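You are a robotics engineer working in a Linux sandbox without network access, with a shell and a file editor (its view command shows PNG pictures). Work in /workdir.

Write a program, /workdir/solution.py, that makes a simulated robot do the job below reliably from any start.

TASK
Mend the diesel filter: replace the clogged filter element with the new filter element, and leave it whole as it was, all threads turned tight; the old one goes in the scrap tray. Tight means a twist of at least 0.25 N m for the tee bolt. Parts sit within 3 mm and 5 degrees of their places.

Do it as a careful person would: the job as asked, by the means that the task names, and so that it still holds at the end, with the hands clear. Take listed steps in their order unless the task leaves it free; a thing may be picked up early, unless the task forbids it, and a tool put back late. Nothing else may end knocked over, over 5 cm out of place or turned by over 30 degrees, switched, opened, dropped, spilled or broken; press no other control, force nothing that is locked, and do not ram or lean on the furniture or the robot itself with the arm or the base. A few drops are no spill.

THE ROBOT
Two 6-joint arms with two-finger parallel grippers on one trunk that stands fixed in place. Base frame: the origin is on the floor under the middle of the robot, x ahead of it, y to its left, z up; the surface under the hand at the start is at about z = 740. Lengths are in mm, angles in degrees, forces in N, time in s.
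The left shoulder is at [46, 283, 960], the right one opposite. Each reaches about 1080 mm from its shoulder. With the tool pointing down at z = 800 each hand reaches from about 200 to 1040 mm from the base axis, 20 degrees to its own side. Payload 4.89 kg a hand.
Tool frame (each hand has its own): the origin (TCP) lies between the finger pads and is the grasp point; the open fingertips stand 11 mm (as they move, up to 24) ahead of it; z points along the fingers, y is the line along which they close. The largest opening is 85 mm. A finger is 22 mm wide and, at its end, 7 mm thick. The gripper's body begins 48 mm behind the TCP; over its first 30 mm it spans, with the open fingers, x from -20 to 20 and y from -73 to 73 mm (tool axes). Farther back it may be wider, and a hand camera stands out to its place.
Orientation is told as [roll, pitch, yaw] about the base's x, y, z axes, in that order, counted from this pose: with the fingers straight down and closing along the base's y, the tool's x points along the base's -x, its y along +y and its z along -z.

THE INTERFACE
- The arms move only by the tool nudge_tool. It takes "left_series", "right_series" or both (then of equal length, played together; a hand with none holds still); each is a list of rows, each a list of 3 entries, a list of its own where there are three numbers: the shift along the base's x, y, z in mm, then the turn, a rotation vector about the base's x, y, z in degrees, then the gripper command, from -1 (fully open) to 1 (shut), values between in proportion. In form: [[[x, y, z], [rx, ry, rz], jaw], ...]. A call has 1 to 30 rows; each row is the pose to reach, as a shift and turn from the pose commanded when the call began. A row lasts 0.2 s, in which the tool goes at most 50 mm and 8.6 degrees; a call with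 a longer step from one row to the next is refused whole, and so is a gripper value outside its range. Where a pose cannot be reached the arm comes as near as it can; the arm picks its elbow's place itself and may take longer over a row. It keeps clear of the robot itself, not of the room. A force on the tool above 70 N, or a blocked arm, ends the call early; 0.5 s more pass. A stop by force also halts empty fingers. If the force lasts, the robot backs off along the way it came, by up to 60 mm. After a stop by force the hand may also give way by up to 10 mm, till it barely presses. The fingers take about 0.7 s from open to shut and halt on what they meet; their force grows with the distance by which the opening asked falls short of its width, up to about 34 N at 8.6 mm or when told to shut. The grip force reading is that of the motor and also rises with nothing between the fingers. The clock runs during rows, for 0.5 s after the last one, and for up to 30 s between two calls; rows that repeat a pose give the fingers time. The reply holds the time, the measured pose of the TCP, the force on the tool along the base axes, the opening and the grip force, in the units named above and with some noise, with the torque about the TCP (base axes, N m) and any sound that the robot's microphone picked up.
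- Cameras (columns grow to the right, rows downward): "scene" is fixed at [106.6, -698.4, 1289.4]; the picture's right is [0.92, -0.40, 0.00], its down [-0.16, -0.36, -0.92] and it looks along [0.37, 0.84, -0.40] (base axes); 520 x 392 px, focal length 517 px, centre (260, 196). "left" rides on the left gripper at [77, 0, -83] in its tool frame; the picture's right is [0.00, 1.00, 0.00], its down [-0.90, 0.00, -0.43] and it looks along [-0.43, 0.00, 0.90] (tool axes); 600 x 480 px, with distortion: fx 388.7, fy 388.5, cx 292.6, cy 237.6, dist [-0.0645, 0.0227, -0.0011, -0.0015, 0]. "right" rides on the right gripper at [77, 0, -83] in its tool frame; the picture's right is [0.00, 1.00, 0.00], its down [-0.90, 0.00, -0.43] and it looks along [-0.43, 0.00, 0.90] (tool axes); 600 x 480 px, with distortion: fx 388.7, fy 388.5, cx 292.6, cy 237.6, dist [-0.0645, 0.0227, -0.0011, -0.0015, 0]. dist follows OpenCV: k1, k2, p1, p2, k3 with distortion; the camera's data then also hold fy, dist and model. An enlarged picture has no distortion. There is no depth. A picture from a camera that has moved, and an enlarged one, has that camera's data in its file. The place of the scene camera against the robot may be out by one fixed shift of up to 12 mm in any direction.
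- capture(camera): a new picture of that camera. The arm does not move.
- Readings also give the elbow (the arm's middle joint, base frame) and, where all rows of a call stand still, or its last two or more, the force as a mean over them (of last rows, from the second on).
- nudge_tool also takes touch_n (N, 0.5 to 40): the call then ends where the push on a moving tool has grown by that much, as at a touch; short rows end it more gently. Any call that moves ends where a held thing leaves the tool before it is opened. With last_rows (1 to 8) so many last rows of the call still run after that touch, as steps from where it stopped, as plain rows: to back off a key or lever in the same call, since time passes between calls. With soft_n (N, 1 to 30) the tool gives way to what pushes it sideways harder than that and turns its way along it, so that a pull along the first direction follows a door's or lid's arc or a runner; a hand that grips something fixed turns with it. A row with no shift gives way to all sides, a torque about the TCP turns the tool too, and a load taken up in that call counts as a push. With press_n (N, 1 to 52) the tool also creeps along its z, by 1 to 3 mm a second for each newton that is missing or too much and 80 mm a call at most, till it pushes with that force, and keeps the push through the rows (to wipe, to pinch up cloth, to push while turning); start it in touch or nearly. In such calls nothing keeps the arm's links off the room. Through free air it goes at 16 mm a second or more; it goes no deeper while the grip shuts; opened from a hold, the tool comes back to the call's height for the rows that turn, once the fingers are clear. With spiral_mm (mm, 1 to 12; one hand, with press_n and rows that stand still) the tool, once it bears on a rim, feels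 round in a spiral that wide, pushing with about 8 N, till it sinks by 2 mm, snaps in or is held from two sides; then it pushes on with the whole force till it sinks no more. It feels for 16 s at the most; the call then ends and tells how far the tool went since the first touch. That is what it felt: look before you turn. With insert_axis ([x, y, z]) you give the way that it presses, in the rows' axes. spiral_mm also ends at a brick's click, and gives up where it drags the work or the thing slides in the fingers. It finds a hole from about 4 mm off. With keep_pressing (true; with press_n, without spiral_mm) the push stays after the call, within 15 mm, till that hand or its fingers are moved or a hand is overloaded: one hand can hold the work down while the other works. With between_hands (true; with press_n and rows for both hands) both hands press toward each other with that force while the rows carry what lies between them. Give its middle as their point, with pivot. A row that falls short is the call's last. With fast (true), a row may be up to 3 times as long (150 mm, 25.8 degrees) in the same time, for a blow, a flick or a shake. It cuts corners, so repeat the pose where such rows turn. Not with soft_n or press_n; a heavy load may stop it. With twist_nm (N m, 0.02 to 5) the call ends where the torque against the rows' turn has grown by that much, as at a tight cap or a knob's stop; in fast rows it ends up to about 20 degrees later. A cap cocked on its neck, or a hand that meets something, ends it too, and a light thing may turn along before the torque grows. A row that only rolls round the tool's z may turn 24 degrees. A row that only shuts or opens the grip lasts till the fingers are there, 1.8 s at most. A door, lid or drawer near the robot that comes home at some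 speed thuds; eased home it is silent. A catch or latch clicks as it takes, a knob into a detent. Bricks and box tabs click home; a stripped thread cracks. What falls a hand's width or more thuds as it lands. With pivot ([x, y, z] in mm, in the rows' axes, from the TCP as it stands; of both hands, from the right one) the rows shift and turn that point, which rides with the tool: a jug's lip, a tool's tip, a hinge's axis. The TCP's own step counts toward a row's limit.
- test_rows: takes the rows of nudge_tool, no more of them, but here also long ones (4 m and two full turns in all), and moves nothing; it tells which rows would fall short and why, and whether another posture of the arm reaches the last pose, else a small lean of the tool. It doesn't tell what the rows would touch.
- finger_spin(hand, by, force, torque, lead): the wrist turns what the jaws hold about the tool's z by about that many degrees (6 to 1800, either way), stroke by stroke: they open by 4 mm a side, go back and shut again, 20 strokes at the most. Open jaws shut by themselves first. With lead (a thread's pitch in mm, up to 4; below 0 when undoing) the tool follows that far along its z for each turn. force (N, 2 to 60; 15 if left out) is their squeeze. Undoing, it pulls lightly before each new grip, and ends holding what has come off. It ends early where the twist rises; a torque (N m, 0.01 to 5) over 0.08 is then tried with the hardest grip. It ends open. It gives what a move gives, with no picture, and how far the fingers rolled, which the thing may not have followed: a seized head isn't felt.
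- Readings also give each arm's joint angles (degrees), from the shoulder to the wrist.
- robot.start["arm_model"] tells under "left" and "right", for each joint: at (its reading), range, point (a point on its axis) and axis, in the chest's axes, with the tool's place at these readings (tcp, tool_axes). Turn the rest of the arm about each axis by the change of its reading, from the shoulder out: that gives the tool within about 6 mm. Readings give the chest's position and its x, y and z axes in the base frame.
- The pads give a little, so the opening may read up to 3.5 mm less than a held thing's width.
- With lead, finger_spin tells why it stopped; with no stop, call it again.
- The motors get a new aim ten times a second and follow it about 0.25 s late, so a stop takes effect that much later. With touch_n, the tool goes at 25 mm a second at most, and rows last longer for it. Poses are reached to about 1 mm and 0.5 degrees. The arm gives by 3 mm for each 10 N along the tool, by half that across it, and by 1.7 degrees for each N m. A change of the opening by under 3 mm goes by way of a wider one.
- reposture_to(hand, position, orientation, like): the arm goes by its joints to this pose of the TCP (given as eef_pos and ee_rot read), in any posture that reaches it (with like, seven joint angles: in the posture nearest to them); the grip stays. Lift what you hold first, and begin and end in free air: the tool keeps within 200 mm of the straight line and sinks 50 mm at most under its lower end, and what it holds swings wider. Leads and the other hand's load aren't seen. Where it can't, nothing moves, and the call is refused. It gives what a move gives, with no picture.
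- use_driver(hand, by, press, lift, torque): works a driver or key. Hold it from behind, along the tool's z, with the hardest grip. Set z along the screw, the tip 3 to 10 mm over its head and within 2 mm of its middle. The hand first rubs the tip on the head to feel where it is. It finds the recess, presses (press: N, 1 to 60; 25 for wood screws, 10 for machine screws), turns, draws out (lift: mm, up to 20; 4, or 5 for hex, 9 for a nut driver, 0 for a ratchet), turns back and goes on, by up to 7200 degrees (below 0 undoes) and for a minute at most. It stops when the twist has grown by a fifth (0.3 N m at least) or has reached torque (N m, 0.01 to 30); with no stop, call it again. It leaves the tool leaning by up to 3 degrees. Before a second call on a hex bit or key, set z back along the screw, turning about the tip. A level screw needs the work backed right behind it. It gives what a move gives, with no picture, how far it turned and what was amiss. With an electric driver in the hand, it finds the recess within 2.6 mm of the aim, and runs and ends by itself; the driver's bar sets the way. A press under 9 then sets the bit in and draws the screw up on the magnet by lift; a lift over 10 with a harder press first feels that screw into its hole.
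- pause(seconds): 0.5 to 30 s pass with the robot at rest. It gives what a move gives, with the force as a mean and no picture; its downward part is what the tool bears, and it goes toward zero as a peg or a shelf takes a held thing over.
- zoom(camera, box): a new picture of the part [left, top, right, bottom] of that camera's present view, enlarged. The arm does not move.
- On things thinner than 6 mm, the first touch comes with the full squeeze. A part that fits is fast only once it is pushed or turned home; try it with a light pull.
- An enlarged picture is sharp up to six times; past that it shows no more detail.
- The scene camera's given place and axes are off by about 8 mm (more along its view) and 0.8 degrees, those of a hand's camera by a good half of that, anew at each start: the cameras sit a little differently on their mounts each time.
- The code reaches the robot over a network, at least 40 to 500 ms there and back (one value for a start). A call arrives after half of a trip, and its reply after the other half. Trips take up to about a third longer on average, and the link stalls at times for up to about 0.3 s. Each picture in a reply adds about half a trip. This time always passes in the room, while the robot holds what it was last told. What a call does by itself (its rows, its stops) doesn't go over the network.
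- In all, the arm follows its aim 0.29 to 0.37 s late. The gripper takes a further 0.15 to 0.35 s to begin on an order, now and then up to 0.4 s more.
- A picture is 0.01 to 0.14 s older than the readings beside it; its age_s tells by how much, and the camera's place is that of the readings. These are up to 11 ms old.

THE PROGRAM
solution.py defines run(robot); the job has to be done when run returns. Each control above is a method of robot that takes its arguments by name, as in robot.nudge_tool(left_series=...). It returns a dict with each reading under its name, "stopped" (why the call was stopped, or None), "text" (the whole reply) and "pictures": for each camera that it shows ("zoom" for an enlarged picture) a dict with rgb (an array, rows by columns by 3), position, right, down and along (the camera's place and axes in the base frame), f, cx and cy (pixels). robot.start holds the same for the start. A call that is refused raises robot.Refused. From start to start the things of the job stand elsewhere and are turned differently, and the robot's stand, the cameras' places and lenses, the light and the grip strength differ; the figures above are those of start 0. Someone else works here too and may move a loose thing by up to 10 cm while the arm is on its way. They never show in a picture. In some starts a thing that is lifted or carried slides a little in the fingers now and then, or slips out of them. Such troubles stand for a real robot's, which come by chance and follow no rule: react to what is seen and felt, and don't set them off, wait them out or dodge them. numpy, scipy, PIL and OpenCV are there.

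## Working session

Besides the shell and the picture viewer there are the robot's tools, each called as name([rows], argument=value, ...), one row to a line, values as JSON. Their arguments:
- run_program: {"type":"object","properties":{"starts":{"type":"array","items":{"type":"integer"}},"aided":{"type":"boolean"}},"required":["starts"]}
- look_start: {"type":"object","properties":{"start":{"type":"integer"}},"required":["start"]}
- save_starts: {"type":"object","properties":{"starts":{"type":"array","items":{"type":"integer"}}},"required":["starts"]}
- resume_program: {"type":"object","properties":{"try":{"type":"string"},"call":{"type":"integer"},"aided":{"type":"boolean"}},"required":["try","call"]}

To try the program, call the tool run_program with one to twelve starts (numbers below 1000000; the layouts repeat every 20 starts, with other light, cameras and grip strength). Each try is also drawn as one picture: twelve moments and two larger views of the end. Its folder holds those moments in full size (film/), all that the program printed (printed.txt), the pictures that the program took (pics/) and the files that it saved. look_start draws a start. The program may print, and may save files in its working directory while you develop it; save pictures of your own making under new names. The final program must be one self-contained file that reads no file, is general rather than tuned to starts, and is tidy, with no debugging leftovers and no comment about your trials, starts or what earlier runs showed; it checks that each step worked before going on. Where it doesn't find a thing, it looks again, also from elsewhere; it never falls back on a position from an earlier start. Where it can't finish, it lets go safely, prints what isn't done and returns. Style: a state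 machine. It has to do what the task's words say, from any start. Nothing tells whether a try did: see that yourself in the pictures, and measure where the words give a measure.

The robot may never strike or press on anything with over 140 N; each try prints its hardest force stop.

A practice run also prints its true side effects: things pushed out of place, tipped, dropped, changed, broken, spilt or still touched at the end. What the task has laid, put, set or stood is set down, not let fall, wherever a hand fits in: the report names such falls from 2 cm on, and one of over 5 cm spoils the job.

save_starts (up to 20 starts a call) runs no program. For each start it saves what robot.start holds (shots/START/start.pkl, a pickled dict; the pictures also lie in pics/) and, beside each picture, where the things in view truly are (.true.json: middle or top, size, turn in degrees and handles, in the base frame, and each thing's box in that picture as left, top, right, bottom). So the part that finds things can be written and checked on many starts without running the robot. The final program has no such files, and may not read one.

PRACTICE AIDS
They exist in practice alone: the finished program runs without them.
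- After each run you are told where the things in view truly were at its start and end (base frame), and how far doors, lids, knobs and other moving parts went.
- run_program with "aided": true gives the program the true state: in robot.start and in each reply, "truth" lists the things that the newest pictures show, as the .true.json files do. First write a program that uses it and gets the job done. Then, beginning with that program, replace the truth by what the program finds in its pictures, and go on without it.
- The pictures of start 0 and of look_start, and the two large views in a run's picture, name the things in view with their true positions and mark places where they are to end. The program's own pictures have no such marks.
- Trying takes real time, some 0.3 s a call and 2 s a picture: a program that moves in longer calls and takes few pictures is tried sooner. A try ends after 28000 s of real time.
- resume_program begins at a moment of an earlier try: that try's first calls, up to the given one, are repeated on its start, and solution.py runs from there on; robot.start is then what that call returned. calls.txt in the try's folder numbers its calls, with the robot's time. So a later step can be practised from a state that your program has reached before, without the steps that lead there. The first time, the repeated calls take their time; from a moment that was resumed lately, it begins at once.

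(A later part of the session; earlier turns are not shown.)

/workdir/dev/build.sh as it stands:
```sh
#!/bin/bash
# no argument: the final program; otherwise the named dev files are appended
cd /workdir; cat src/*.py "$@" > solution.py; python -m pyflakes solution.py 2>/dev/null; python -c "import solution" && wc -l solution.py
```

```bash
cd /workdir && cat src/g_job.py; cat dev/inj.sh dev/inject.py dev/sum.sh dev/ed.py dev/lib.py; cat /tmp/t.py
```

```text
# ---------------------------------------------------------------- the job

BENCH_LEVEL = 740.0
SNUG, TIGHT = 0.2, 0.75     # N m: the twist that tells that the bolt is down, and the one added to it
SEIZED = 2.0                # N m: a bolt that takes more is not forced

# Lookouts are (x, y, z, yaw, lean about y) of the hand, counted from a point on the bench.
OVER_THE_FILTER = ((-20, 0, 380, 0, 0),)
ROUND_THE_FILTER = ((0, 0, 280, 90, 0), (20, 0, 285, 0, 25), (-60, 0, 255, 0, -20), (0, 0, 265, -90, 0),
                    (0, 0, 300, -165, 0))
OVER_THE_BENCH = ((-110, 220, 390, 0, 0), (-140, 0, 390, 0, 0), (-120, -220, 390, 0, 0))
FARTHER_OUT = ((-110, -420, 400, 0, 0), (60, -150, 400, -120, 0), (60, 150, 400, -160, 0), (-110, 430, 400, 0, 0))
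CLOSE_BY = ((0, 0, 230, 60, 0), (0, 0, 230, -60, 0), (0, 0, 230, -150, 0), (-40, 0, 230, 0, 0))


class Job:
    """The state machine. Each state is a method that gives the next one; after a setback the
    bench is surveyed anew, and the job goes on from what is seen there."""

    MOST_SETBACKS = 6

    def __init__(self, robot):
        self.robot = robot
        self.hand = Hand(robot, "left")
        self.arm = self.hand.arm
        self.scene = None
        self.album = []
        self.bolt_home = None
        self.screwed, self.scrapped, self.closed, self.tight = True, False, False, False

    def run(self):
        setbacks = Counter()
        state = self.make_room
        while state:
            print(state.__name__.replace("_", " "))
            try:
                state = state()
            except (Setback, self.robot.Refused) as trouble:
                print(f"  setback: {trouble}")
                setbacks[state] += 1
                if state == self.withdraw:
                    break
                state = self.withdraw if setbacks[state] > self.MOST_SETBACKS else self.recover
        self.report()

    def next_step(self):
        scene = self.scene
        if self.tight:
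            return self.withdraw
        if self.closed:
            return self.tighten_bolt if scene.bolt_in_lid() else self.put_bolt_in
        if self.screwed:
            return self.unscrew_bolt
        if scene.seated("new element") and self.scrapped:
            return self.put_lid_on
        if apart(scene.poses["lid"], scene.foot) < 90 or tilt(scene.poses["lid"]) > 4:
            return self.set_lid_aside
        return self.fit_new_element if self.scrapped else self.scrap_clogged_element

    def report(self):
        aims = {"the clogged element is not in the scrap tray": self.scrapped,
                "the new element is not in the housing": self.scene and self.scene.seated("new element"),
                "the lid is not back on": self.closed,
                "the tee bolt has not been tightened": self.tight}
        left = [text for text, done in aims.items() if not done]
        print("Not done: " + "; ".join(left) if left else "Done: the filter is mended.")

    # States that look

    def make_room(self):
        """Moves the idle hand out to its own side, above everything."""
        idle = Arm(self.robot, "right")
        idle.go(pointing_down((450, -520, BENCH_LEVEL + 420)))
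        return self.find_filter

    def find_filter(self):
        """Looks closely at each blue lump that the scene camera shows, then along the bench."""
        overview = View(self.robot.capture(camera="scene")["pictures"]["scene"])
        spots = lumps([overview], "blue", 36, [BENCH_LEVEL + LID_SEAT], (550, 0), 450)
        for x, y in [*spots[:3, :2], (480, 100), (480, -150), (480, 350)]:
            self.hand.bench_tone = None
            views = self.hand.look_from(np.array([x, y, BENCH_LEVEL]), OVER_THE_FILTER)
            if not views:
                continue
            view = views[0]
            self.hand.bench_tone = view.bench_tone
            for lump in lumps([view], "blue", 36, [BENCH_LEVEL + LID_SEAT], (x, y), 200)[:2]:
                lid = fit_thing(Thing(LID, shift(*lump)), (20, 20, 6, 0, 0, 0), [view])
                if lid.support > 0.45 and self.measure_filter(at_height(lid.thing.pose, BENCH_LEVEL), view):
                    return self.survey
        raise Setback("the filter is not to be seen")

    def measure_filter(self, foot, first_view):
        """Fits the whole filter and the camera's mount together, to views from all round."""
        views = [first_view] + self.hand.look_from(foot[:3, 3], ROUND_THE_FILTER)
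        bar = bar_heading(views, raised(foot, SEATS["bolt"]))

        def model(x):
            for view in views:
                view.pose = view.told @ shift(*x[:3]) @ turn(*x[3:6])
            base = foot @ shift(*x[6:9])
            return [Thing(BOARD, base @ turn(z=x[9])), Thing(LID, raised(base, SEATS["lid"])),
                    Thing(BOLT, raised(base, SEATS["bolt"]) @ turn(z=bar + x[10]))]

        x, fits = fit_things(model, (5, 5, 5, 0.6, 0.6, 0.6, 15, 15, 5, 10, 15), views,
                             [Thing(HOUSING, foot)], COARSE + FINE + (1,))
        if min(fit.support for fit in fits) < 0.5:
            return False
        board, lid, self.bolt_home = (fit.thing.pose for fit in fits)
        self.hand.mount = shift(*x[:3]) @ turn(*x[3:6])
        self.scene = self.hand.scene = Scene(board)
        self.scene.poses = {"lid": lid, "bolt": self.bolt_home, "clogged element": self.scene.seat("clogged element")}
        self.album = views
        return True

    def survey(self):
        """Finds every loose thing, and maps the rest of the bench."""
        scene = self.scene
        views = self.hand.look_from(scene.foot[:3, 3], OVER_THE_BENCH)
        for name in SHAPES:
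            covered = "element" in name and scene.seated(name) and apart(scene.poses["lid"], scene.foot) < 20
            if covered or name == "bolt" and scene.see_bolt_in_lid(views):
                continue
            if not scene.confirm(name, views, SURE) and not self.find(name, views):
                views += self.hand.look_from(scene.foot[:3, 3], FARTHER_OUT)
                if not self.find(name, views):
                    raise Setback(f"the {name} is not to be seen")
        scene.clutter = scene.clutter or [Clutter(self.album + views, scene.foot, scene.things())]
        self.scrapped = self.scrapped and scene.in_tray("clogged element")
        self.closed = self.closed and scene.seated("lid")
        self.screwed = scene.bolt_in_lid() and apart(scene.poses["bolt"], scene.foot) < 4
        return self.next_step()

    def find(self, name, views):
        """Looks closely at each spot where the views suggest the thing."""
        scene = self.scene
        for hint in scene.search(name, views, scene.foot[:3, 3], 450)[:3]:
            spot = at_height(hint.thing.pose, scene.level)[:3, 3]
            close = self.hand.look_from(spot, CLOSE_BY, enough=2)
            fits = close and scene.search(name, close, spot, 30, [hint.thing.pose])
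            if fits and scene.merit(fits[0]) > SURE:
                scene.note(name, fits[0].thing.pose)
                return True
        return False

    def recover(self):
        """Lets things come to rest and gets the hand free of them."""
        if not self.scene:
            return self.find_filter
        self.arm.wait(2)
        self.hand.take_stock()
        if self.hand.load:
            self.stand_aside(next(iter(self.hand.load)))
        elif self.arm.opening > 5:
            self.arm.open(min(self.arm.opening + 40, FULL_OPENING))
        self.arm.go(at_height(self.arm.aim, max(self.arm.aim[2, 3], self.scene.level + 280)), LOADED)
        self.arm.open()
        return self.survey

    # States that move a part

    def move(self, name, targets, depth, into=None):
        """Takes a part to the best of some targets, and sees that it stands there."""
        hand, scene = self.hand, self.scene
        plan = hand.plan(name, targets)
        if name not in hand.load:
            hand.pick(name, plan)
        hand.put(name, plan, depth, into)
        views = [hand.look()]
        scene.poses[name] = plan.target
        if not (name == "bolt" and scene.bolt_in_lid() or scene.confirm(name, views)):
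            raise Setback(f"the {name} did not stay where it was put")
        if name in ("lid", "bolt") and scene.bolt_in_lid():
            self.see_bolt(views)

    def see_bolt(self, views):
        if not self.scene.see_bolt_in_lid(views):
            raise Setback("the bolt is not to be seen in the lid")

    def upright_at(self, name, place, height):
        """The part standing over a place, facing as it does now."""
        return shift(*place[:3, 3]) @ shift(z=height) @ turn(z=heading(self.hand.pose_of(name)[:3, 1]) - 90)

    def stand_aside(self, name):
        """Stands a part on a free place; the bolt goes into the socket on the board."""
        if name == "bolt":
            self.move(name, [(self.upright_at(name, self.scene.socket, 0), 0)], 50)
        else:
            self.move(name, [(self.upright_at(name, self.scene.free_place(name), HALF), 0)], 25)

    def bring_home(self, name, depth):
        if tilt(self.scene.poses[name]) > 20:
            return self.stand_aside(name)
        self.move(name, [(self.upright_at(name, self.scene.foot, SEATS[name]), 0)], depth)
        if not self.scene.seated(name):
            raise Setback(f"the {name} is not seated")

    def set_lid_aside(self):
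        self.stand_aside("lid")
        return self.next_step()

    def scrap_clogged_element(self):
        name = "clogged element"
        self.move(name, [(self.upright_at(name, self.scene.poses["tray"], TRAY_FLOOR + HALF), 0)], 35, "tray")
        self.scrapped = self.scene.in_tray(name)
        return self.next_step()

    def fit_new_element(self):
        self.bring_home("new element", 40)
        return self.next_step()

    def put_lid_on(self):
        self.bring_home("lid", 70)
        self.closed = self.scene.seated("lid")
        return self.next_step()

    def put_bolt_in(self):
        if tilt(self.scene.poses["bolt"]) > 20:
            self.stand_aside("bolt")
        else:
            self.move("bolt", [(self.upright_at("bolt", self.scene.seat("bolt"), THREAD), 0)], SHANK)
        return self.next_step()

    # States that turn the bolt

    def grip_head(self, yaw, height):
        """Takes the bolt by its head, across the bar; height is how far the head is off the lid."""
        position = carry(self.scene.seat("bolt"), (HEAD_GRIP.height + height) * UP)
        self.arm.open(HEAD_GRIP.opening)
        if np.linalg.norm(self.arm.aim[:3, 3] - position) > 10:
            self.hand.travel(pointing_down(position + 35 * UP, yaw))
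            if self.arm.feel(pointing_down(position, yaw)):
                raise Setback("the hand met something on its way to the bolt")
        else:
            self.arm.roll(yaw, position[2] - self.arm.aim[2, 3])
            self.arm.go(pointing_down(position, yaw))
        if not self.arm.grip(HEAD_GRIP.width):
            self.arm.open(HEAD_GRIP.opening)
            raise Setback("the fingers did not get the bolt's head")

    def leave_bolt(self):
        self.arm.open(HEAD_GRIP.opening)
        self.arm.go(raised(self.arm.aim, HOVER), LOADED)
        self.see_bolt([self.hand.look()])

    def bolt_state(self, middle_yaw):
        """The hand's yaw nearest to the given one that suits the bar, and how far the head is off the lid."""
        bolt = self.scene.poses["bolt"]
        return middle_yaw + wrap(heading(bolt[:3, 0]) - middle_yaw, 180), bolt[2, 3] - self.bolt_home[2, 3]

    def unscrew_bolt(self):
        """Half turns under a light pull, until the bolt comes up with the hand."""
        yaw, height = self.bolt_state(-60)
        for _ in range(int(3 * THREAD / PITCH)):
            self.grip_head(yaw, min(height, THREAD))
            start = self.arm.pose[2, 3]
            if self.arm.roll(90, 2, first=2.5, twist_nm=SEIZED):
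                break
            height, yaw = height + PITCH * (90 - yaw) / 360, -90
            if self.arm.pose[2, 3] > start + 3 and self.arm.pull < 3:
                self.screwed = False
                self.arm.go(raised(self.arm.aim, -3.5))
                self.leave_bolt()
                return self.next_step()
        self.leave_bolt()
        raise Setback("the bolt does not come free")

    def tighten_bolt(self):
        """Half turns until the twist rises, then a slow turn on to well over the twist asked for."""
        yaw, height = self.bolt_state(40)
        for _ in range(int(3 * THREAD / PITCH)):
            self.grip_head(yaw, max(height, 0))
            if (self.arm.roll(-90, -1.5, 12, twist_nm=SNUG) and
                    self.arm.roll(bearing_of(self.arm.aim)[0] - 80, 0, 3, twist_nm=TIGHT)):
                self.leave_bolt()
                return self.inspect
            end = bearing_of(self.arm.aim)[0]
            height, yaw = height - PITCH * (yaw - end) / 360, 40 + wrap(end - 40, 180)
        self.leave_bolt()
        raise Setback("the bolt does not get tight")

    def inspect(self):
        """Sees from three sides that the twist has come from a bolt that is down on a seated lid."""
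        scene = self.scene
        views = self.hand.look_from(scene.foot[:3, 3], ROUND_THE_FILTER[2:])
        lid = fit_thing(Thing(LID, scene.seat("lid")), (3, 3, 3, 3, 3, 0), views, scene.things(["lid"]), (5,) + FINE)
        scene.poses["lid"] = lid.thing.pose
        self.see_bolt(views)
        self.tight = self.closed = lid.support > SURE and scene.seated("lid") and scene.seated("bolt")
        if not self.tight:
            raise Setback("lid and bolt do not sit as they did")
        return self.survey

    def withdraw(self):
        """Lowers whatever is still held onto what is under it, lets go and lifts the hand clear."""
        if self.hand.load and self.arm.held_width:
            self.arm.feel(at_height(self.arm.aim, BENCH_LEVEL))
        self.arm.open()
        self.arm.go(at_height(self.arm.aim, BENCH_LEVEL + 400))


def run(robot):
    Job(robot).run()
#!/bin/bash
# usage: inj.sh "{'state':share of traverses}" seed skip_tighten
cd /workdir; sed "s/DROPS_HERE/$1/; s/SEED_HERE/$2/; s/SKIP_HERE/$3/" dev/inject.py > /tmp/inj.py; dev/build.sh dev/wrap.py /tmp/inj.py


# ======== practice only: lets parts fall at random moments, to exercise the recovery
_DROPS=DROPS_HERE
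_rng=None; _plan={}
def _inject(robot,kw):
    global _rng
    job=_S['job']
    if _rng is None:
        _rng=np.random.default_rng(int(abs(sum(robot.start['left_eef_pos'])*10+sum(robot.start['left_ft_force'])*1000))+SEED_HERE)
        for k,share in _DROPS.items(): _plan[k]=[int(_rng.random()<share),_rng.uniform(0.0,0.6)]
    if not job.hand.load or 'left_series' not in kw or len(kw)>1 or len(kw['left_series'])<5: return
    key=_S.get('state')
    if key not in _plan: return
    end=kw['left_series'][-1][0]
    if not (np.hypot(*end[:2])>40 if _plan[key][0] else end[2]>20): return
    if _DROPS[key]<0:
        _plan.pop(key); _log('!! bolt catch injected'); z=[0,0,0]; d=job.arm.aim[2,3]-(job.hand.origins['lid'][2,3]+44)
        robot.nudge_tool(left_series=[[[0,0,-d*k/4],z,1] for k in (1,2,3,4,4)])
        robot.nudge_tool(left_series=[[z,z,0]]); robot.nudge_tool(left_series=[[[0,0,11*k],z,0] for k in (1,2,3,4,4)]); robot.nudge_tool(left_series=[[z,z,1]]*2)
        e=end[2]+d-44
        if _DROPS[key]<-1: _plan['recover']=[1,0.1]; _DROPS['recover']=1
        return {'left_series':[[[0,0,e*k/8],z,1] for k in (1,2,3,4,5,6,7,8,8)]}
    rows=[list(r) for r in kw['left_series']]; k=max(0,int(_plan.pop(key)[1]*len(rows))-1)
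    rows=(rows+[list(rows[-1]) for _ in range(9)])[:30]
    w=1-2*min(job.arm.opening+8,85)/85
    for r in rows[k:k+4]: r[2]=w
    _log('!! drop injected at row',k,'of',len(kw['left_series']),_r(rows[k][0],0))
    return {'left_series':rows}
_print0=print
def print(*a):
    if not a[0].startswith(' '): _S['state']=a[0]
    _print0(*a)
def _stop(self):
    self.tight=True; return self.withdraw
_stop.__name__='tighten_bolt'
if SKIP_HERE: Job.tighten_bolt=_stop
#!/bin/bash
# short account of a practice run
for r in "$@"; do echo "=== $r"; awk '/^!!/{print; getline; print "   ", substr($0,index($0," o "))} /^##|search|plan |Trace|Error/{print}' $r/log.txt | sed -n '/!!/,$p' | grep -v "## recover\|## survey\|## withdraw" | cut -c1-170; done
def sub(f,*pairs):
    p=[x for x in __import__('glob').glob('/workdir/src/*.py') if x.split('/')[-1].startswith(f)][0] if len(f)==1 else f
    s=open(p).read()
    for a,b in zip(pairs[::2],pairs[1::2]):
        if isinstance(a,tuple):
            i=s.index(a[0]); j=s.index(a[1],i) if a[1] else len(s); s=s[:i]+b+s[j:]
        else:
            assert s.count(a)==1,(s.count(a),a); s=s.replace(a,b)
    open(p,'w').write(s)
import sys,time,pickle,glob; sys.path.insert(0,'dev')
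from data import *; from mont import mont
for f in sorted(glob.glob('src/*.py')): exec(compile(open(f).read(),f,'exec'))
exec(open('dev/draw.py').read())
np.set_printoptions(precision=2,suppress=True,linewidth=200)
def toolpose(h):
    T=shift(*h['left_eef_pos']); T[:3,:3]=Rotation.from_euler('xyz',h['left_ee_rot'],degrees=True).as_matrix()@np.diag([-1.,1,-1]); return T
def views(s,tag):
    m,tone=pickle.load(open('dev/mounts2.pkl','rb'))[s]; out=[]
    for p in shots(f'010_start{s}',tag):
        v=View(p,tone); v.pose=v.told@shift(*m[:3])@turn(*m[3:]); v.tool=toolpose(p['hand']); v.hide_fingers(v.tool,p['hand']['left_opening']); v.true=p['true']; v.tag=p['tag']; out.append(v)
    return out
def foot(s):
    F=shots(f'010_start{s}','cal')[0]['true']['lid'][0]; return shift(F[0],F[1],740)
def runviews(run):
    st=pickle.load(open(run+'/state.pkl','rb')); out={}
    fs=sorted(glob.glob(run+'/pics/*_left.png'),key=lambda f:int(f.split('/')[-1].split('_')[0]))[1:]
    for f,d in zip(fs,st['views']): out[d['pic']]=(f,d)
    def get(k):
        f,d=out[k]; v=View(load(f),st['tone']); v.pose=v.told@st['mount']; v.hide_fingers(d['tool'],d['opening']); v.__dict__.update(d); return v
    return st,get,sorted(out)
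exec(open('dev/lib.py').read())
def scene_at(run,k):
    st,get,keys=runviews(run); sc=Scene(st['foot']); sc.poses=dict(get(15).poses)
    sc.clutter=[Clutter([get(i) for i in range(2,11)],sc.foot,sc.things())]; sc.poses=dict(get(k).poses); return sc,get
for run,name,kss in (('021_start5','bolt',[(40,41,42),(43,44),(45,46)]),('021_start5','lid',[(40,41,42)]),('019_start3','clogged element',[(22,23,24),(25,26)]),('019_start4','clogged element',[(24,25,26)])):
  for ks in kss:
    sc,get=scene_at('runs/'+run,ks[0]); vs=[get(k) for k in ks]; t=time.process_time()
    r=sc.search(name,vs,*((sc.foot[:3,3],450) if len(ks)==3 else (vs[0].tool[:3,3],30)))
    print(run,ks,vs[-1].true[name],[(f.thing.pose[:3,3].round(),round(tilt(f.thing.pose)),round(f.support,2),round(sc.merit(f),2)) for f in r],round(time.process_time()-t))
```

```bash
cd /workdir && dev/build.sh && dev/sum.sh runs/022_start3 && grep -n "!!" -A6 runs/022_start3/log.txt | cut -c1-220 | head -60
```

```text
1340 solution.py
=== runs/022_start3
!! drop injected at row 2 of 7 [0.0, 0.0, 31.0]
     o 0.3   lid[570, 91, 880]y-91t0 bolt[570, 90, 895]y90t0
##   setback: the part slipped out of the fingers
## unscrew bolt
## set lid aside
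    plan (44, 0, 34, 64) pick [-75.0, 0.0, 0.0] put [-75.0, 0.0, 0.0] at [570.5, -90.1, 776.0] (0.4s)
## scrap clogged element
    plan (21, 0, 54, 85) pick [-0.0, 0.0, 0.0] put [-0.0, 0.0, 0.0] at [420.9, -65.2, 780.0] (0.7s)
## fit new element
    plan (21, 0, 54, 85) pick [-8.0, 0.0, 0.0] put [-8.0, 0.0, 0.0] at [570.5, 89.9, 856.0] (0.6s)
## put lid on
    plan (44, 0, 34, 64) pick [-75.0, 0.0, 0.0] put [-75.0, 0.0, 0.0] at [570.5, 89.9, 880.0] (0.6s)
!! bolt catch injected
     o 21.4   lid[571, -91, 776]y-91t0 bolt[571, -90, 930]y-88t0
##   setback: the part slipped out of the fingers
    plan (27, 0, 22, 70) pick [-75.0, 0.0, 0.0] put [-75.0, -0.0, -0.0] at [520.6, 155.0, 836.0] (0.0s)
##   setback: the part slipped out of the fingers
    search bolt [533.3, 113.2, 779.5] tilt 87.0 yaw 16 err [159.3, -23.8, 28.5] true tilt 90 0.35/0.83 [] (12.3s)
    search bolt [537.8, 125.2, 758.0] tilt 75.5 yaw 69 err [163.8, -11.8, 7.0] true tilt 90 0.40/0.51 [0.34] (3.9s)
    search bolt NONE (20.6s)
##   setback: the bolt is not to be seen
    search bolt [535.5, 115.2, 779.3] tilt 85.6 yaw 12 err [161.5, -21.8, 28.3] true tilt 90 0.43/0.83 [] (11.3s)
    search bolt NONE (3.8s)
    search bolt [531.9, 116.4, 782.6] tilt 86.6 yaw 32 err [157.9, -20.6, 31.6] true tilt 90 0.33/0.46 [] (22.4s)
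    search bolt [538.4, 119.5, 771.4] tilt 84.6 yaw 150 err [164.4, -17.5, 20.4] true tilt 90 0.45/0.59 [] (2.7s)
##   setback: the bolt is not to be seen
    search bolt NONE (11.6s)
    search bolt NONE (20.9s)
##   setback: the bolt is not to be seen
    search bolt [550.2, 83.4, 865.6] tilt 42.1 yaw -6 err [176.2, -53.6, 114.6] true tilt 90 0.38/0.42 [0.38] (11.3s)
    search bolt NONE (3.2s)
    search bolt [540.8, 121.6, 771.9] tilt 84.2 yaw 147 err [166.8, -15.4, 20.9] true tilt 90 0.42/0.56 [0.37] (3.8s)
    search bolt NONE (21.8s)
##   setback: the bolt is not to be seen
## Not done: the lid is not back on; the tee bolt has not been tightened
128:!! drop injected at row 2 of 7 [0.0, 0.0, 31.0]
129-110 246.6 16  [570.4, 89.4, 1001.2] [0.0, 0.2, -75.2] F [-0.13, -0.14, 0.05] T 0.0 o 0.3   lid[570, 91, 880]y-91t0 bolt[570, 90, 895]y90t0
130-##   setback: the part slipped out of the fingers
131-## recover
132-111 pause  
133-112 250.8 4  [570.5, 89.1, 1019.8] [0.0, 0.2, -75.2] F [-0.4, -0.2, 0.1] T 0.02 o 0.3   
134-113 252.6 1  [570.5, 89.1, 1019.7] [0.0, 0.2, -75.2] F [-0.2, -0.11, 0.04] T 0.01 o 85.1   
--
250:!! bolt catch injected
251-198 426.4 9  [570.8, -89.5, 1000.5] [0.1, -0.3, -74.9] F [0.0, -0.1, -1.2] T 0.0 o 21.4   lid[571, -91, 776]y-91t0 bolt[571, -90, 930]y-88t0
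252-##   setback: the part slipped out of the fingers
253-## recover
254-199 pause  
255-200 picture 37 
256-    _check_load bolt [571.5, -92.0, 928.9] tilt 0.2 yaw -88 err [0.5, -2.0, -1.1] true tilt 0 0.94/0.77 0.95/0.77[[-2.2, 0.4, 7.5, -0.2, -0.8], [-2.2, 0.4, -0.5, -0.2, -0.8]] (0.2s)
```

run_program(starts=[100,101,102,103])

```text
start 100: the program ran to its end; ended at 603 s after 280 calls; force stops 0; side effects: none; picture: runs/023_start100/film.png
truly, at the start (base frame, mm): new filter element middle [445.0, -117.0, 776.0], turned 174.0 degrees; filter lid middle [470.0, 90.0, 880.0], turned -90.0 degrees; tee bolt middle [470.0, 90.0, 887.0], turned -90.0 degrees; scrap tray top [320.0, -65.0, 744.0], turned -90.0 degrees; leaflet middle [728.0, 96.0, 873.0], turned -90.0 degrees; jaw crown middle [525.0, 425.0, 750.0], turned -90.0 degrees; feeder arm middle [309.0, 383.0, 773.0], turned -70.0 degrees; top nut middle [415.0, 425.0, 750.0], turned -90.0 degrees; drive shaft middle [305.0, 468.0, 802.0], turned -90.0 degrees; yellow plug middle [448.0, -187.0, 748.0], turned -90.0 degrees
truly, at the end (base frame, mm): filter lid middle [470.0, 90.0, 880.0], turned -90.0 degrees; tee bolt middle [470.0, 90.0, 887.0], turned -112.0 degrees; clogged filter element middle [320.0, -65.0, 780.0], turned -90.0 degrees; scrap tray top [320.0, -65.0, 744.0], turned -90.0 degrees; scrap tray middle [320.0, -65.0, 752.0], turned -90.0 degrees; yellow plug middle [448.0, -187.0, 748.0], turned -90.0 degrees; yellow lead middle [335.0, -235.0, 743.0]; red plug middle [448.0, -448.0, 748.0], turned -90.0 degrees; yellow plug middle [448.0, -283.0, 748.0], turned -90.0 degrees; red plug middle [448.0, -352.0, 748.0], turned -90.0 degrees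; wiring chart middle [726.0, -400.0, 873.0], turned -90.0 degrees; red lead middle [335.0, -400.0, 743.0]
make room
find filter
survey
unscrew bolt
set lid aside
  setback: something holds the lid back
recover
survey
unscrew bolt
set lid aside
scrap clogged element
fit new element
put lid on
tighten bolt
inspect
survey
withdraw
Done: the filter is mended.

start 101: the program ran to its end; ended at 600 s after 250 calls; force stops 0; side effects: none; picture: runs/023_start101/film.png
truly, at the start (base frame, mm): new filter element middle [475.0, -100.0, 776.0], turned -171.0 degrees; filter lid middle [470.0, 90.0, 880.0], turned -90.0 degrees; tee bolt middle [470.0, 90.0, 887.0], turned -90.0 degrees; scrap tray top [320.0, -65.0, 744.0], turned -90.0 degrees; leaflet middle [697.0, 120.0, 873.0], turned -87.0 degrees; yellow plug middle [448.0, -187.0, 748.0], turned -90.0 degrees; jaw crown middle [525.0, 425.0, 750.0], turned -90.0 degrees; feeder arm middle [309.0, 383.0, 773.0], turned -70.0 degrees; yellow plug middle [448.0, -283.0, 748.0], turned -90.0 degrees; top nut middle [415.0, 425.0, 750.0], turned -90.0 degrees
truly, at the end (base frame, mm): filter lid middle [471.0, 90.0, 880.0], turned -90.0 degrees; tee bolt middle [470.0, 90.0, 887.0], turned 62.0 degrees; clogged filter element middle [319.0, -65.0, 780.0], turned -90.0 degrees; scrap tray top [320.0, -65.0, 744.0], turned -90.0 degrees; scrap tray middle [320.0, -65.0, 752.0], turned -90.0 degrees; yellow plug middle [448.0, -187.0, 748.0], turned -90.0 degrees; yellow lead middle [335.0, -235.0, 743.0]; red plug middle [448.0, -448.0, 748.0], turned -90.0 degrees; yellow plug middle [448.0, -283.0, 748.0], turned -90.0 degrees; red plug middle [448.0, -352.0, 748.0], turned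 -90.0 degrees; wiring chart middle [726.0, -400.0, 873.0], turned -90.0 degrees; red lead middle [335.0, -400.0, 743.0]
make room
find filter
survey
unscrew bolt
set lid aside
scrap clogged element
fit new element
put lid on
tighten bolt
inspect
survey
withdraw
Done: the filter is mended.

start 102: the program ran to its end; ended at 556 s after 247 calls; force stops 0; side effects: none; picture: runs/023_start102/film.png
truly, at the start (base frame, mm): new filter element middle [443.0, -74.0, 776.0], turned 107.0 degrees; filter lid middle [470.0, 90.0, 880.0], turned -90.0 degrees; tee bolt middle [470.0, 90.0, 887.0], turned -90.0 degrees; scrap tray top [320.0, -65.0, 744.0], turned -90.0 degrees; leaflet middle [714.0, 595.0, 873.0], turned -90.0 degrees; jaw crown middle [525.0, 425.0, 750.0], turned -90.0 degrees; leaflet middle [695.0, 134.0, 873.0], turned -82.0 degrees; yellow plug middle [448.0, -187.0, 748.0], turned -90.0 degrees; yellow plug middle [448.0, -283.0, 748.0], turned -90.0 degrees; wiring chart middle [726.0, -400.0, 873.0], turned -90.0 degrees; red plug middle [448.0, -352.0, 748.0], turned -90.0 degrees; top nut middle [415.0, 425.0, 750.0], turned -90.0 degrees
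truly, at the end (base frame, mm): filter lid middle [470.0, 89.0, 880.0], turned -90.0 degrees; tee bolt middle [470.0, 90.0, 887.0], turned 66.0 degrees; clogged filter element middle [320.0, -65.0, 780.0], turned -90.0 degrees; scrap tray top [320.0, -65.0, 744.0], turned -90.0 degrees; scrap tray middle [320.0, -65.0, 752.0], turned -90.0 degrees; yellow plug middle [448.0, -187.0, 748.0], turned -90.0 degrees; yellow lead middle [335.0, -235.0, 743.0]; red plug middle [448.0, -448.0, 748.0], turned -90.0 degrees; yellow plug middle [448.0, -283.0, 748.0], turned -90.0 degrees; red plug middle [448.0, -352.0, 748.0], turned -90.0 degrees; wiring chart middle [726.0, -400.0, 873.0], turned -90.0 degrees; red lead middle [335.0, -400.0, 743.0]
make room
find filter
survey
unscrew bolt
set lid aside
scrap clogged element
fit new element
put lid on
tighten bolt
inspect
survey
withdraw
Done: the filter is mended.

start 103: the program ran to its end; ended at 529 s after 249 calls; force stops 0; side effects: none; picture: runs/023_start103/film.png
truly, at the start (base frame, mm): new filter element middle [668.0, 41.0, 776.0], turned -158.0 degrees; filter lid middle [570.0, 90.0, 880.0], turned -90.0 degrees; tee bolt middle [570.0, 90.0, 887.0], turned -90.0 degrees; scrap tray top [420.0, -65.0, 744.0], turned -90.0 degrees; yellow plug middle [548.0, -187.0, 748.0], turned -90.0 degrees; yellow plug middle [548.0, -283.0, 748.0], turned -90.0 degrees; scrap tray middle [420.0, -65.0, 752.0], turned -90.0 degrees; yellow lead middle [435.0, -235.0, 743.0]; leaflet middle [814.0, 90.0, 873.0], turned -90.0 degrees; feeder arm middle [409.0, 383.0, 773.0], turned -70.0 degrees; red plug middle [548.0, -352.0, 748.0], turned -90.0 degrees; drive shaft middle [405.0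, 468.0, 802.0], turned -90.0 degrees; wiring chart middle [826.0, -400.0, 873.0], turned -90.0 degrees
truly, at the end (base frame, mm): filter lid middle [570.0, 90.0, 880.0], turned -90.0 degrees; tee bolt middle [570.0, 90.0, 887.0], turned 64.0 degrees; clogged filter element middle [420.0, -65.0, 780.0], turned -90.0 degrees; scrap tray top [420.0, -65.0, 744.0], turned -90.0 degrees; scrap tray middle [420.0, -65.0, 752.0], turned -90.0 degrees; yellow plug middle [548.0, -187.0, 748.0], turned -90.0 degrees; yellow lead middle [435.0, -235.0, 743.0]; red plug middle [548.0, -448.0, 748.0], turned -90.0 degrees; yellow plug middle [548.0, -283.0, 748.0], turned -90.0 degrees; red lead middle [435.0, -400.0, 743.0]
make room
find filter
survey
unscrew bolt
set lid aside
scrap clogged element
fit new element
put lid on
tighten bolt
inspect
survey
withdraw
Done: the filter is mended.
```

```bash
cd /workdir && sed -n 250,275p runs/022_start3/log.txt | cut -c1-240; ls runs/023_start100; head -3 runs/023_start100/calls.txt | cut -c1-400; sed -n 85,140p runs/023_start100/calls.txt | cut -c1-200
```

```text
!! bolt catch injected
198 426.4 9  [570.8, -89.5, 1000.5] [0.1, -0.3, -74.9] F [0.0, -0.1, -1.2] T 0.0 o 21.4   lid[571, -91, 776]y-91t0 bolt[571, -90, 930]y-88t0
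##   setback: the part slipped out of the fingers
## recover
199 pause  
200 picture 37 
    _check_load bolt [571.5, -92.0, 928.9] tilt 0.2 yaw -88 err [0.5, -2.0, -1.1] true tilt 0 0.94/0.77 0.95/0.77[[-2.2, 0.4, 7.5, -0.2, -0.8], [-2.2, 0.4, -0.5, -0.2, -0.8]] (0.2s)
201 test_rows every row is in reach bolt[571, -91, 930]y-88t0
    plan (27, 0, 22, 70) pick [-75.0, 0.0, 0.0] put [-75.0, -0.0, -0.0] at [520.6, 155.0, 836.0] (0.0s)
202 431.6 5  [570.8, -89.6, 1030.4] [0.1, -0.3, -74.9] F [-0.8, 0.1, -1.6] T 0.01 o 21.4   bolt[571, -90, 960]y-88t0
203 435.1 16  [525.7, 128.7, 1030.5] [0.1, -0.4, -74.9] F [-0.4, -1.8, -0.1] T -0.01 o 0.0 ): the held thing left the tool; thud bolt[380, 138, 753]y-171t90
##   setback: the part slipped out of the fingers
## recover
204 pause  bolt[374, 137, 751]y-174t90
205 439.8 1  [525.5, 128.6, 1030.8] [0.1, -0.5, -74.9] F [0.27, 0.05, 0.02] T 0.0 o 85.4   
## survey
206 test_rows every row is in reach 
207 443.3 13  [460.2, 309.8, 1130.4] [-0.1, -0.2, -0.2] F [0.6, -0.5, 0.1] T 0.04 o 85.4   
208 picture 38 
209 test_rows every row is in reach 
210 446.4 9  [430.3, 90.2, 1129.8] [-0.1, -0.2, -0.2] F [0.3, 0.3, -0.6] T 0.0 o 85.4   
211 picture 39 
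212 test_rows every row is in reach 
213 449.4 9  [450.5, -129.8, 1130.1] [-0.1, -0.2, -0.2] F [-1.1, 0.4, -0.5] T 0.01 o 85.4   
214 picture 40 
    confirm lid [571.7, -90.8, 776.0] tilt 0.0 yaw 0 err [0.7, 0.2, 0.0] true tilt 0 0.96/0.53 0.96/0.53 (0.3s)
calls.txt
film
film.png
pics
printed.txt
solution.py
1 3.5 s nudge_tool
2 3.6 s capture
3 4.0 s test_rows
85 182.9 s nudge_tool
86 186.2 s nudge_tool
87 188.3 s nudge_tool
88 191.3 s nudge_tool
89 193.0 s nudge_tool
90 196.3 s nudge_tool
91 198.3 s nudge_tool
92 201.2 s nudge_tool
93 203.0 s nudge_tool
94 206.3 s nudge_tool
95 207.8 s nudge_tool
96 209.4 s nudge_tool
97 211.5 s nudge_tool
98 211.6 s capture
99 212.4 s test_rows
100 214.4 s nudge_tool
101 219.9 s nudge_tool
102 220.1 s capture
103 221.8 s nudge_tool
104 226.9 s nudge_tool
105 227.0 s capture
106 229.5 s nudge_tool
107 231.5 s nudge_tool
108 233.5 s nudge_tool
109 235.0 s nudge_tool
110 237.3 s nudge_tool
111 240.0 s pause
112 241.5 s nudge_tool
113 243.1 s nudge_tool
114 243.2 s test_rows
115 246.5 s nudge_tool
116 246.7 s capture
117 246.9 s test_rows
118 249.4 s nudge_tool
119 249.6 s capture
120 249.8 s test_rows
121 252.3 s nudge_tool
122 252.5 s capture
123 255.1 s nudge_tool
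124 258.6 s nudge_tool
125 262.4 s nudge_tool
126 264.3 s nudge_tool
127 267.4 s nudge_tool
128 269.0 s nudge_tool
129 270.7 s nudge_tool
130 272.8 s nudge_tool
131 273.0 s capture
132 273.8 s test_rows
133 275.5 s nudge_tool
134 281.0 s nudge_tool
135 281.2 s capture
136 282.9 s nudge_tool
137 288.0 s nudge_tool
138 288.1 s capture
139 290.2 s nudge_tool
140 292.8 s nudge_tool
```

View /workdir/runs/023_start100/film.png

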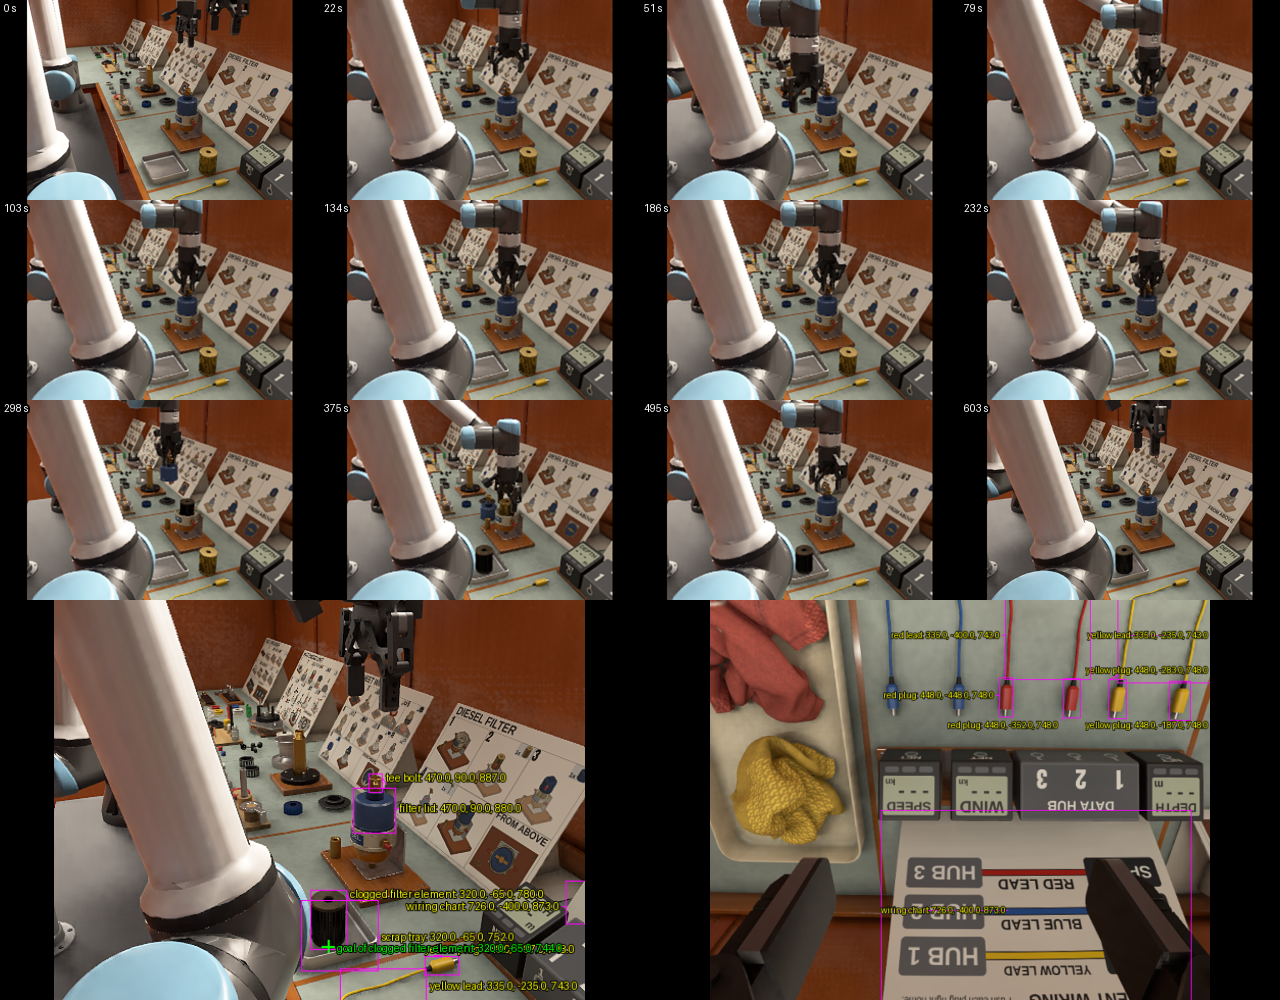

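```bash
cd /workdir && cp solution.py /workdir/dev/final_023.py && dev/build.sh dev/wrap.py
```

```text
1403 solution.py
```

run_program(starts=[100], aided=true)

```text
start 100: the program ran to its end; ended at 598 s after 282 calls; force stops 0; side effects: none; picture: runs/024_start100/film.png
truly, at the start (base frame, mm): new filter element middle [445.0, -117.0, 776.0], turned 174.0 degrees; filter lid middle [470.0, 90.0, 880.0], turned -90.0 degrees; tee bolt middle [470.0, 90.0, 887.0], turned -90.0 degrees; scrap tray top [320.0, -65.0, 744.0], turned -90.0 degrees; leaflet middle [728.0, 96.0, 873.0], turned -90.0 degrees; jaw crown middle [525.0, 425.0, 750.0], turned -90.0 degrees; feeder arm middle [309.0, 383.0, 773.0], turned -70.0 degrees; top nut middle [415.0, 425.0, 750.0], turned -90.0 degrees; drive shaft middle [305.0, 468.0, 802.0], turned -90.0 degrees; yellow plug middle [448.0, -187.0, 748.0], turned -90.0 degrees
truly, at the end (base frame, mm): filter lid middle [470.0, 90.0, 880.0], turned -90.0 degrees; tee bolt middle [470.0, 90.0, 887.0], turned -120.0 degrees; clogged filter element middle [320.0, -66.0, 780.0], turned -90.0 degrees; scrap tray top [320.0, -65.0, 744.0], turned -90.0 degrees; scrap tray middle [320.0, -65.0, 752.0], turned -90.0 degrees; yellow plug middle [448.0, -187.0, 748.0], turned -90.0 degrees; yellow lead middle [335.0, -235.0, 743.0]; red plug middle [448.0, -448.0, 748.0], turned -90.0 degrees; yellow plug middle [448.0, -283.0, 748.0], turned -90.0 degrees; red plug middle [448.0, -352.0, 748.0], turned -90.0 degrees; wiring chart middle [726.0, -400.0, 873.0], turned -90.0 degrees; red lead middle [335.0, -400.0, 743.0]
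  setback: something holds the lid back
Done: the filter is mended.
```

```bash
cd /workdir && sed -n '/## unscrew bolt/,/## scrap/p' runs/024_start100/log.txt | cut -c1-200 | sed -n '1,12p;45,125p'
```

```text
## unscrew bolt
42 69.3 1  [445.2, -118.3, 969.9] [0.0, 0.2, -59.9] F [-0.05, -0.05, -0.15] T 0.02 o 70.4   
43 71.9 9  [470.1, 91.2, 978.5] [-0.2, -0.2, -89.6] F [0.5, -0.3, 1.0] T 0.02 o 70.4   
44 75.6 15 {'touch_n': 4.0} [469.9, 89.6, 943.6] [-0.2, -0.2, -89.6] F [-0.1, 0.1, -0.2] T 0.01 o 70.4   
45 77.8 2  [470.0, 89.5, 943.7] [-0.1, -0.2, -89.6] F [0.14, 0.02, 0.25] T 0.0 o 22.0   
46 80.9 12 {'twist_nm': 2.0} [470.1, 90.4, 944.7] [0.1, -0.3, 90.4] F [-0.9, 3.18, -10.74] T -0.02 o 22.0   bolt[470, 90, 888]y90t0
47 82.9 1  [470.3, 90.3, 944.9] [0.1, -0.3, 90.6] F [-0.02, 0.13, -0.45] T 0.02 o 70.3   
48 85.8 11  [470.4, 89.1, 944.3] [0.0, 0.0, -90.0] F [-0.01, 0.1, 0.17] T 0.0 o 70.3   
49 87.9 2  [470.0, 89.1, 944.1] [-0.1, 0.0, -90.0] F [-1.16, -0.04, 0.27] T -0.03 o 22.1   
50 91.3 13 {'twist_nm': 2.0} [469.9, 90.8, 944.8] [0.1, -0.1, 90.3] F [1.78, 2.58, -13.97] T 0.0 o 22.1   bolt[470, 90, 888]y-90t0
51 93.9 1  [470.0, 90.7, 945.0] [0.0, -0.1, 90.4] F [-0.22, -0.05, 0.02] T -0.02 o 70.3   
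52 96.8 11  [470.1, 89.3, 945.2] [-0.1, -0.2, -89.7] F [0.18, 0.48, -0.15] T 0.01 o 70.3   
85 182.2 2  [470.1, 89.0, 950.3] [-0.1, 0.0, -90.0] F [-1.38, 0.15, 0.22] T 0.0 o 22.0   
86 185.5 13 {'twist_nm': 2.0} [470.0, 90.9, 950.6] [0.0, -0.3, 90.3] F [1.49, 5.4, -11.19] T -0.03 o 22.0   bolt[470, 90, 894]y94t0
87 187.6 1  [470.2, 90.8, 950.9] [0.0, -0.3, 90.5] F [-0.49, 0.29, -0.54] T -0.01 o 70.6   
88 190.6 11  [470.4, 89.6, 950.7] [0.0, -0.1, -89.9] F [0.21, 0.01, -0.23] T -0.01 o 70.6   
89 192.5 2  [470.0, 89.5, 950.7] [-0.1, -0.1, -89.9] F [-0.69, 0.13, 0.13] T 0.03 o 22.1   
90 195.8 13 {'twist_nm': 2.0} [470.1, 90.3, 951.5] [0.0, -0.2, 90.1] F [-2.85, 3.75, -11.47] T -0.05 o 22.1   bolt[470, 90, 895]y-86t0
91 198.2 1  [470.3, 90.2, 951.6] [0.0, -0.2, 90.2] F [-0.32, 0.23, 0.1] T -0.03 o 69.8   bolt[470, 90, 894]y-85t0
92 201.2 11  [470.7, 88.8, 950.4] [0.1, -0.1, -90.0] F [0.06, 0.25, -0.13] T 0.04 o 69.8   
93 203.1 2  [470.2, 89.0, 950.4] [0.0, -0.1, -90.0] F [-1.37, 0.14, 0.41] T 0.01 o 21.9   
94 206.4 13 {'twist_nm': 2.0} [470.3, 90.0, 955.2] [0.3, -0.1, 90.0] F [-0.07, 0.33, -1.25] T -0.03 o 21.9   bolt[470, 89, 899]y95t0
95 208.0 4  [470.4, 90.2, 951.6] [0.3, -0.1, 90.0] F [-0.5, 1.8, -1.2] T -0.01 o 21.5   bolt[470, 90, 896]y97t0
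96 209.5 1  [470.1, 89.3, 951.8] [0.2, -0.2, 90.0] F [-0.04, 0.56, -0.4] T 0.02 o 70.5   bolt[470, 90, 894]y98t0
97 211.6 7  [470.1, 89.0, 1016.7] [0.2, -0.2, 90.0] F [-0.5, -0.2, 0.1] T 0.01 o 70.5   
98 picture 15 
    see_bolt_in_lid bolt [470.0, 89.9, 894.5] tilt 0.0 yaw -82 err [-0.0, -0.1, 0.5] true tilt 0 0.81 (0.4s)
## set lid aside
99 test_rows every row is in reach 
    plan (44, 0, 34, 64) pick [-75.0, 0.0, 0.0] put [-75.0, 0.0, 0.0] at [470.1, 269.8, 776.0] (0.4s)
100 214.1 1  [470.2, 89.1, 1016.6] [0.2, -0.2, 90.0] F [-0.13, 0.22, 0.06] T -0.02 o 64.5   
101 219.6 24  [470.2, 89.1, 988.9] [-0.1, 0.2, -75.1] F [-0.3, 0.4, 0.3] T -0.01 o 64.5   
102 picture 16 
    confirm lid [469.9, 89.6, 880.0] tilt 0.0 yaw 0 err [-0.1, -0.4, -0.0] true tilt 0 0.96/0.95 0.96/0.95 (0.1s)
103 221.5 4  [470.0, 88.9, 979.3] [-0.1, 0.2, -75.1] F [-0.8, 1.0, 1.1] T 0.01 o 64.5   
104 226.6 22 {'touch_n': 4.0} [470.3, 89.4, 923.3] [-0.1, 0.2, -75.1] F [-0.3, 0.0, 0.1] T -0.01 o 64.5   
105 picture 17 
    confirm lid [470.1, 88.7, 880.0] tilt 0.0 yaw 0 err [0.1, -1.3, -0.0] true tilt 0 0.89/0.79 0.89/0.79 (0.1s)
106 228.5 4  [469.9, 88.7, 923.3] [-0.1, 0.2, -75.1] F [0.0, -0.5, 0.3] T 0.04 o 64.5   
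107 230.8 2  [469.9, 88.5, 924.5] [0.1, 0.1, -75.1] F [-0.2, 0.17, 0.15] T -0.02 o 32.8   
108 232.8 9 {'touch_n': 9.0} [469.9, 88.8, 932.2] [0.0, 0.1, -75.1] F [-0.5, 0.2, -3.1] T 0.0 o 32.8 : the force on the tool changed   lid[469, 90, 888]y-90t0 bolt[470, 90, 895]y98t0
109 234.8 6  [470.1, 88.8, 924.6] [0.0, 0.2, -75.1] F [-0.8, -0.5, -1.8] T 0.0 o 32.8   lid[470, 90, 880]y-90t0 bolt[470, 90, 894]y98t0
110 236.3 1  [470.1, 88.8, 924.6] [0.0, 0.2, -75.1] F [0.11, 0.07, -0.38] T 0.0 o 64.6   
111 238.7 8  [470.7, 88.6, 1002.4] [0.0, 0.2, -75.1] F [0.2, -0.5, 0.1] T -0.02 o 64.6   
##   setback: something holds the lid back
## recover
112 pause  
113 242.8 1  [470.7, 88.5, 1002.3] [0.0, 0.2, -75.1] F [0.17, 0.17, -0.21] T -0.01 o 84.8   
114 244.4 4  [470.2, 88.7, 1019.4] [0.0, 0.2, -75.1] F [-0.2, -0.9, 0.3] T -0.03 o 84.8   
## survey
115 test_rows every row is in reach 
116 247.8 13  [360.0, 309.9, 1129.3] [0.1, -0.2, 0.2] F [0.1, 0.0, -0.4] T -0.03 o 84.8   
117 picture 18 
118 test_rows every row is in reach 
119 250.8 9  [329.9, 88.9, 1129.1] [0.2, -0.3, 0.2] F [-0.1, -0.6, -0.2] T 0.0 o 84.8   
120 picture 19 
121 test_rows every row is in reach 
122 253.7 9  [348.5, -130.7, 1129.7] [0.0, -0.1, 0.2] F [0.3, -0.7, -0.4] T 0.02 o 84.8   
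123 picture 20 
    confirm lid [469.8, 89.5, 880.0] tilt 0.0 yaw 0 err [-0.2, -0.5, -0.0] true tilt 0 0.81/0.75 0.81/0.74 (0.3s)
    see_bolt_in_lid bolt [469.7, 89.5, 895.7] tilt 0.0 yaw -82 err [-0.3, -0.5, 1.7] true tilt 0 0.89 (1.0s)
    confirm tray [320.4, -65.7, 752.0] tilt 0.0 yaw 0 err [0.4, -0.7, -0.0] true tilt 0 0.83/0.74 0.83/0.74 (0.2s)
    confirm new element [444.8, -118.2, 776.0] tilt 0.0 yaw -29 err [-0.2, -1.2, -0.0] true tilt 0 0.91/0.63 0.91/0.63 (0.2s)
## unscrew bolt
124 257.0 1  [348.5, -130.5, 1129.8] [0.0, -0.1, 0.2] F [-0.21, -0.32, -0.12] T -0.03 o 70.4   
125 260.5 14  [470.8, 89.8, 986.7] [0.0, -0.1, -82.1] F [-0.1, -0.1, -0.3] T -0.01 o 70.4   
126 264.2 15 {'touch_n': 4.0} [470.5, 89.9, 950.8] [-0.1, -0.1, -82.1] F [-0.7, 0.2, 0.2] T 0.0 o 70.4   
127 266.2 2  [470.4, 89.9, 950.8] [-0.1, -0.1, -82.1] F [-0.11, 0.0, -0.08] T 0.01 o 22.1   
128 269.3 12 {'twist_nm': 2.0} [470.3, 90.0, 954.7] [0.2, -0.1, 90.0] F [-0.29, -0.14, -1.21] T 0.01 o 22.1   bolt[470, 90, 898]y-93t0
129 270.9 4  [470.3, 89.8, 951.9] [0.1, -0.1, 90.0] F [-0.2, 0.6, 0.2] T 0.0 o 22.1   bolt[470, 90, 895]y-93t0
130 272.4 1  [470.3, 89.8, 952.0] [0.1, -0.1, 90.0] F [-0.09, 0.1, -0.1] T 0.02 o 70.3   bolt[470, 90, 894]y-93t0
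131 274.5 7  [469.5, 90.3, 1017.2] [0.1, -0.1, 90.0] F [0.2, -0.9, 0.4] T -0.01 o 70.3   
132 picture 21 
    see_bolt_in_lid bolt [470.3, 89.9, 893.9] tilt 0.0 yaw -93 err [0.3, -0.1, -0.1] true tilt 0 0.83 (0.4s)
## set lid aside
133 test_rows every row is in reach 
    plan (44, 0, 34, 64) pick [75.0, 0.0, 0.0] put [75.0, 0.0, 0.0] at [470.1, 269.8, 776.0] (0.4s)
134 277.4 1  [469.5, 90.3, 1017.3] [0.1, -0.1, 90.0] F [-0.12, 0.18, -0.15] T 0.0 o 64.5   
135 279.2 5  [469.9, 90.2, 989.2] [0.1, -0.1, 75.2] F [-0.3, 0.1, 0.6] T -0.02 o 64.5   
136 picture 22 
    confirm lid [469.8, 89.6, 880.0] tilt 0.0 yaw 0 err [-0.2, -0.4, -0.0] true tilt 0 0.88/0.92 0.85/0.92 (0.1s)
137 281.1 4  [469.8, 90.1, 979.2] [0.1, -0.1, 75.3] F [0.1, -0.2, 0.2] T -0.01 o 64.5   
138 286.2 22 {'touch_n': 4.0} [470.3, 90.2, 925.3] [0.1, -0.1, 74.8] F [0.3, 0.1, -0.6] T -0.01 o 64.5   
139 picture 23 
    confirm lid [470.0, 90.6, 880.0] tilt 0.0 yaw 0 err [-0.0, 0.6, -0.0] true tilt 0 0.81/0.77 0.81/0.77 (0.1s)
140 288.1 4  [470.3, 89.8, 924.4] [0.1, -0.1, 74.8] F [-0.3, -0.3, 0.1] T 0.0 o 64.5   
141 289.8 2  [470.1, 89.9, 924.4] [0.1, -0.1, 74.8] F [-0.24, 0.24, -0.01] T -0.01 o 32.5   
142 292.3 9 {'touch_n': 9.0} [471.2, 90.3, 939.9] [0.1, -0.1, 74.8] F [-0.5, -0.8, -3.6] T -0.02 o 32.5   lid[471, 90, 896]y-90t0 bolt[471, 90, 903]y-93t0
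143 294.6 7  [470.4, 89.9, 1001.6] [0.2, -0.1, 74.8] F [0.8, 0.4, -3.3] T 0.03 o 32.5   lid[470, 90, 957]y-90t0 bolt[471, 90, 964]y-93t0
144 297.7 12  [469.7, 269.3, 1001.8] [0.2, -0.1, 74.8] F [-0.4, 0.1, -4.3] T -0.02 o 32.5   lid[470, 269, 958]y-90t0 bolt[470, 269, 965]y-93t0
145 300.7 11  [470.8, 269.3, 846.2] [-0.1, -0.1, 74.8] F [-0.5, -0.1, -3.0] T 0.01 o 32.5   lid[471, 269, 802]y-90t0 bolt[471, 269, 809]y-93t0
146 picture 24 
    _check_load lid [471.0, 269.3, 800.3] tilt 0.4 yaw 0 err [-0.0, 0.3, -1.7] true tilt 0 0.81/0.69 0.81/0.69[[0.4, 0.2, 1.5, 0.3, 0.0], [1.0, 0.2, 1.2, -0.1, 0.0]] (0.1s)
```

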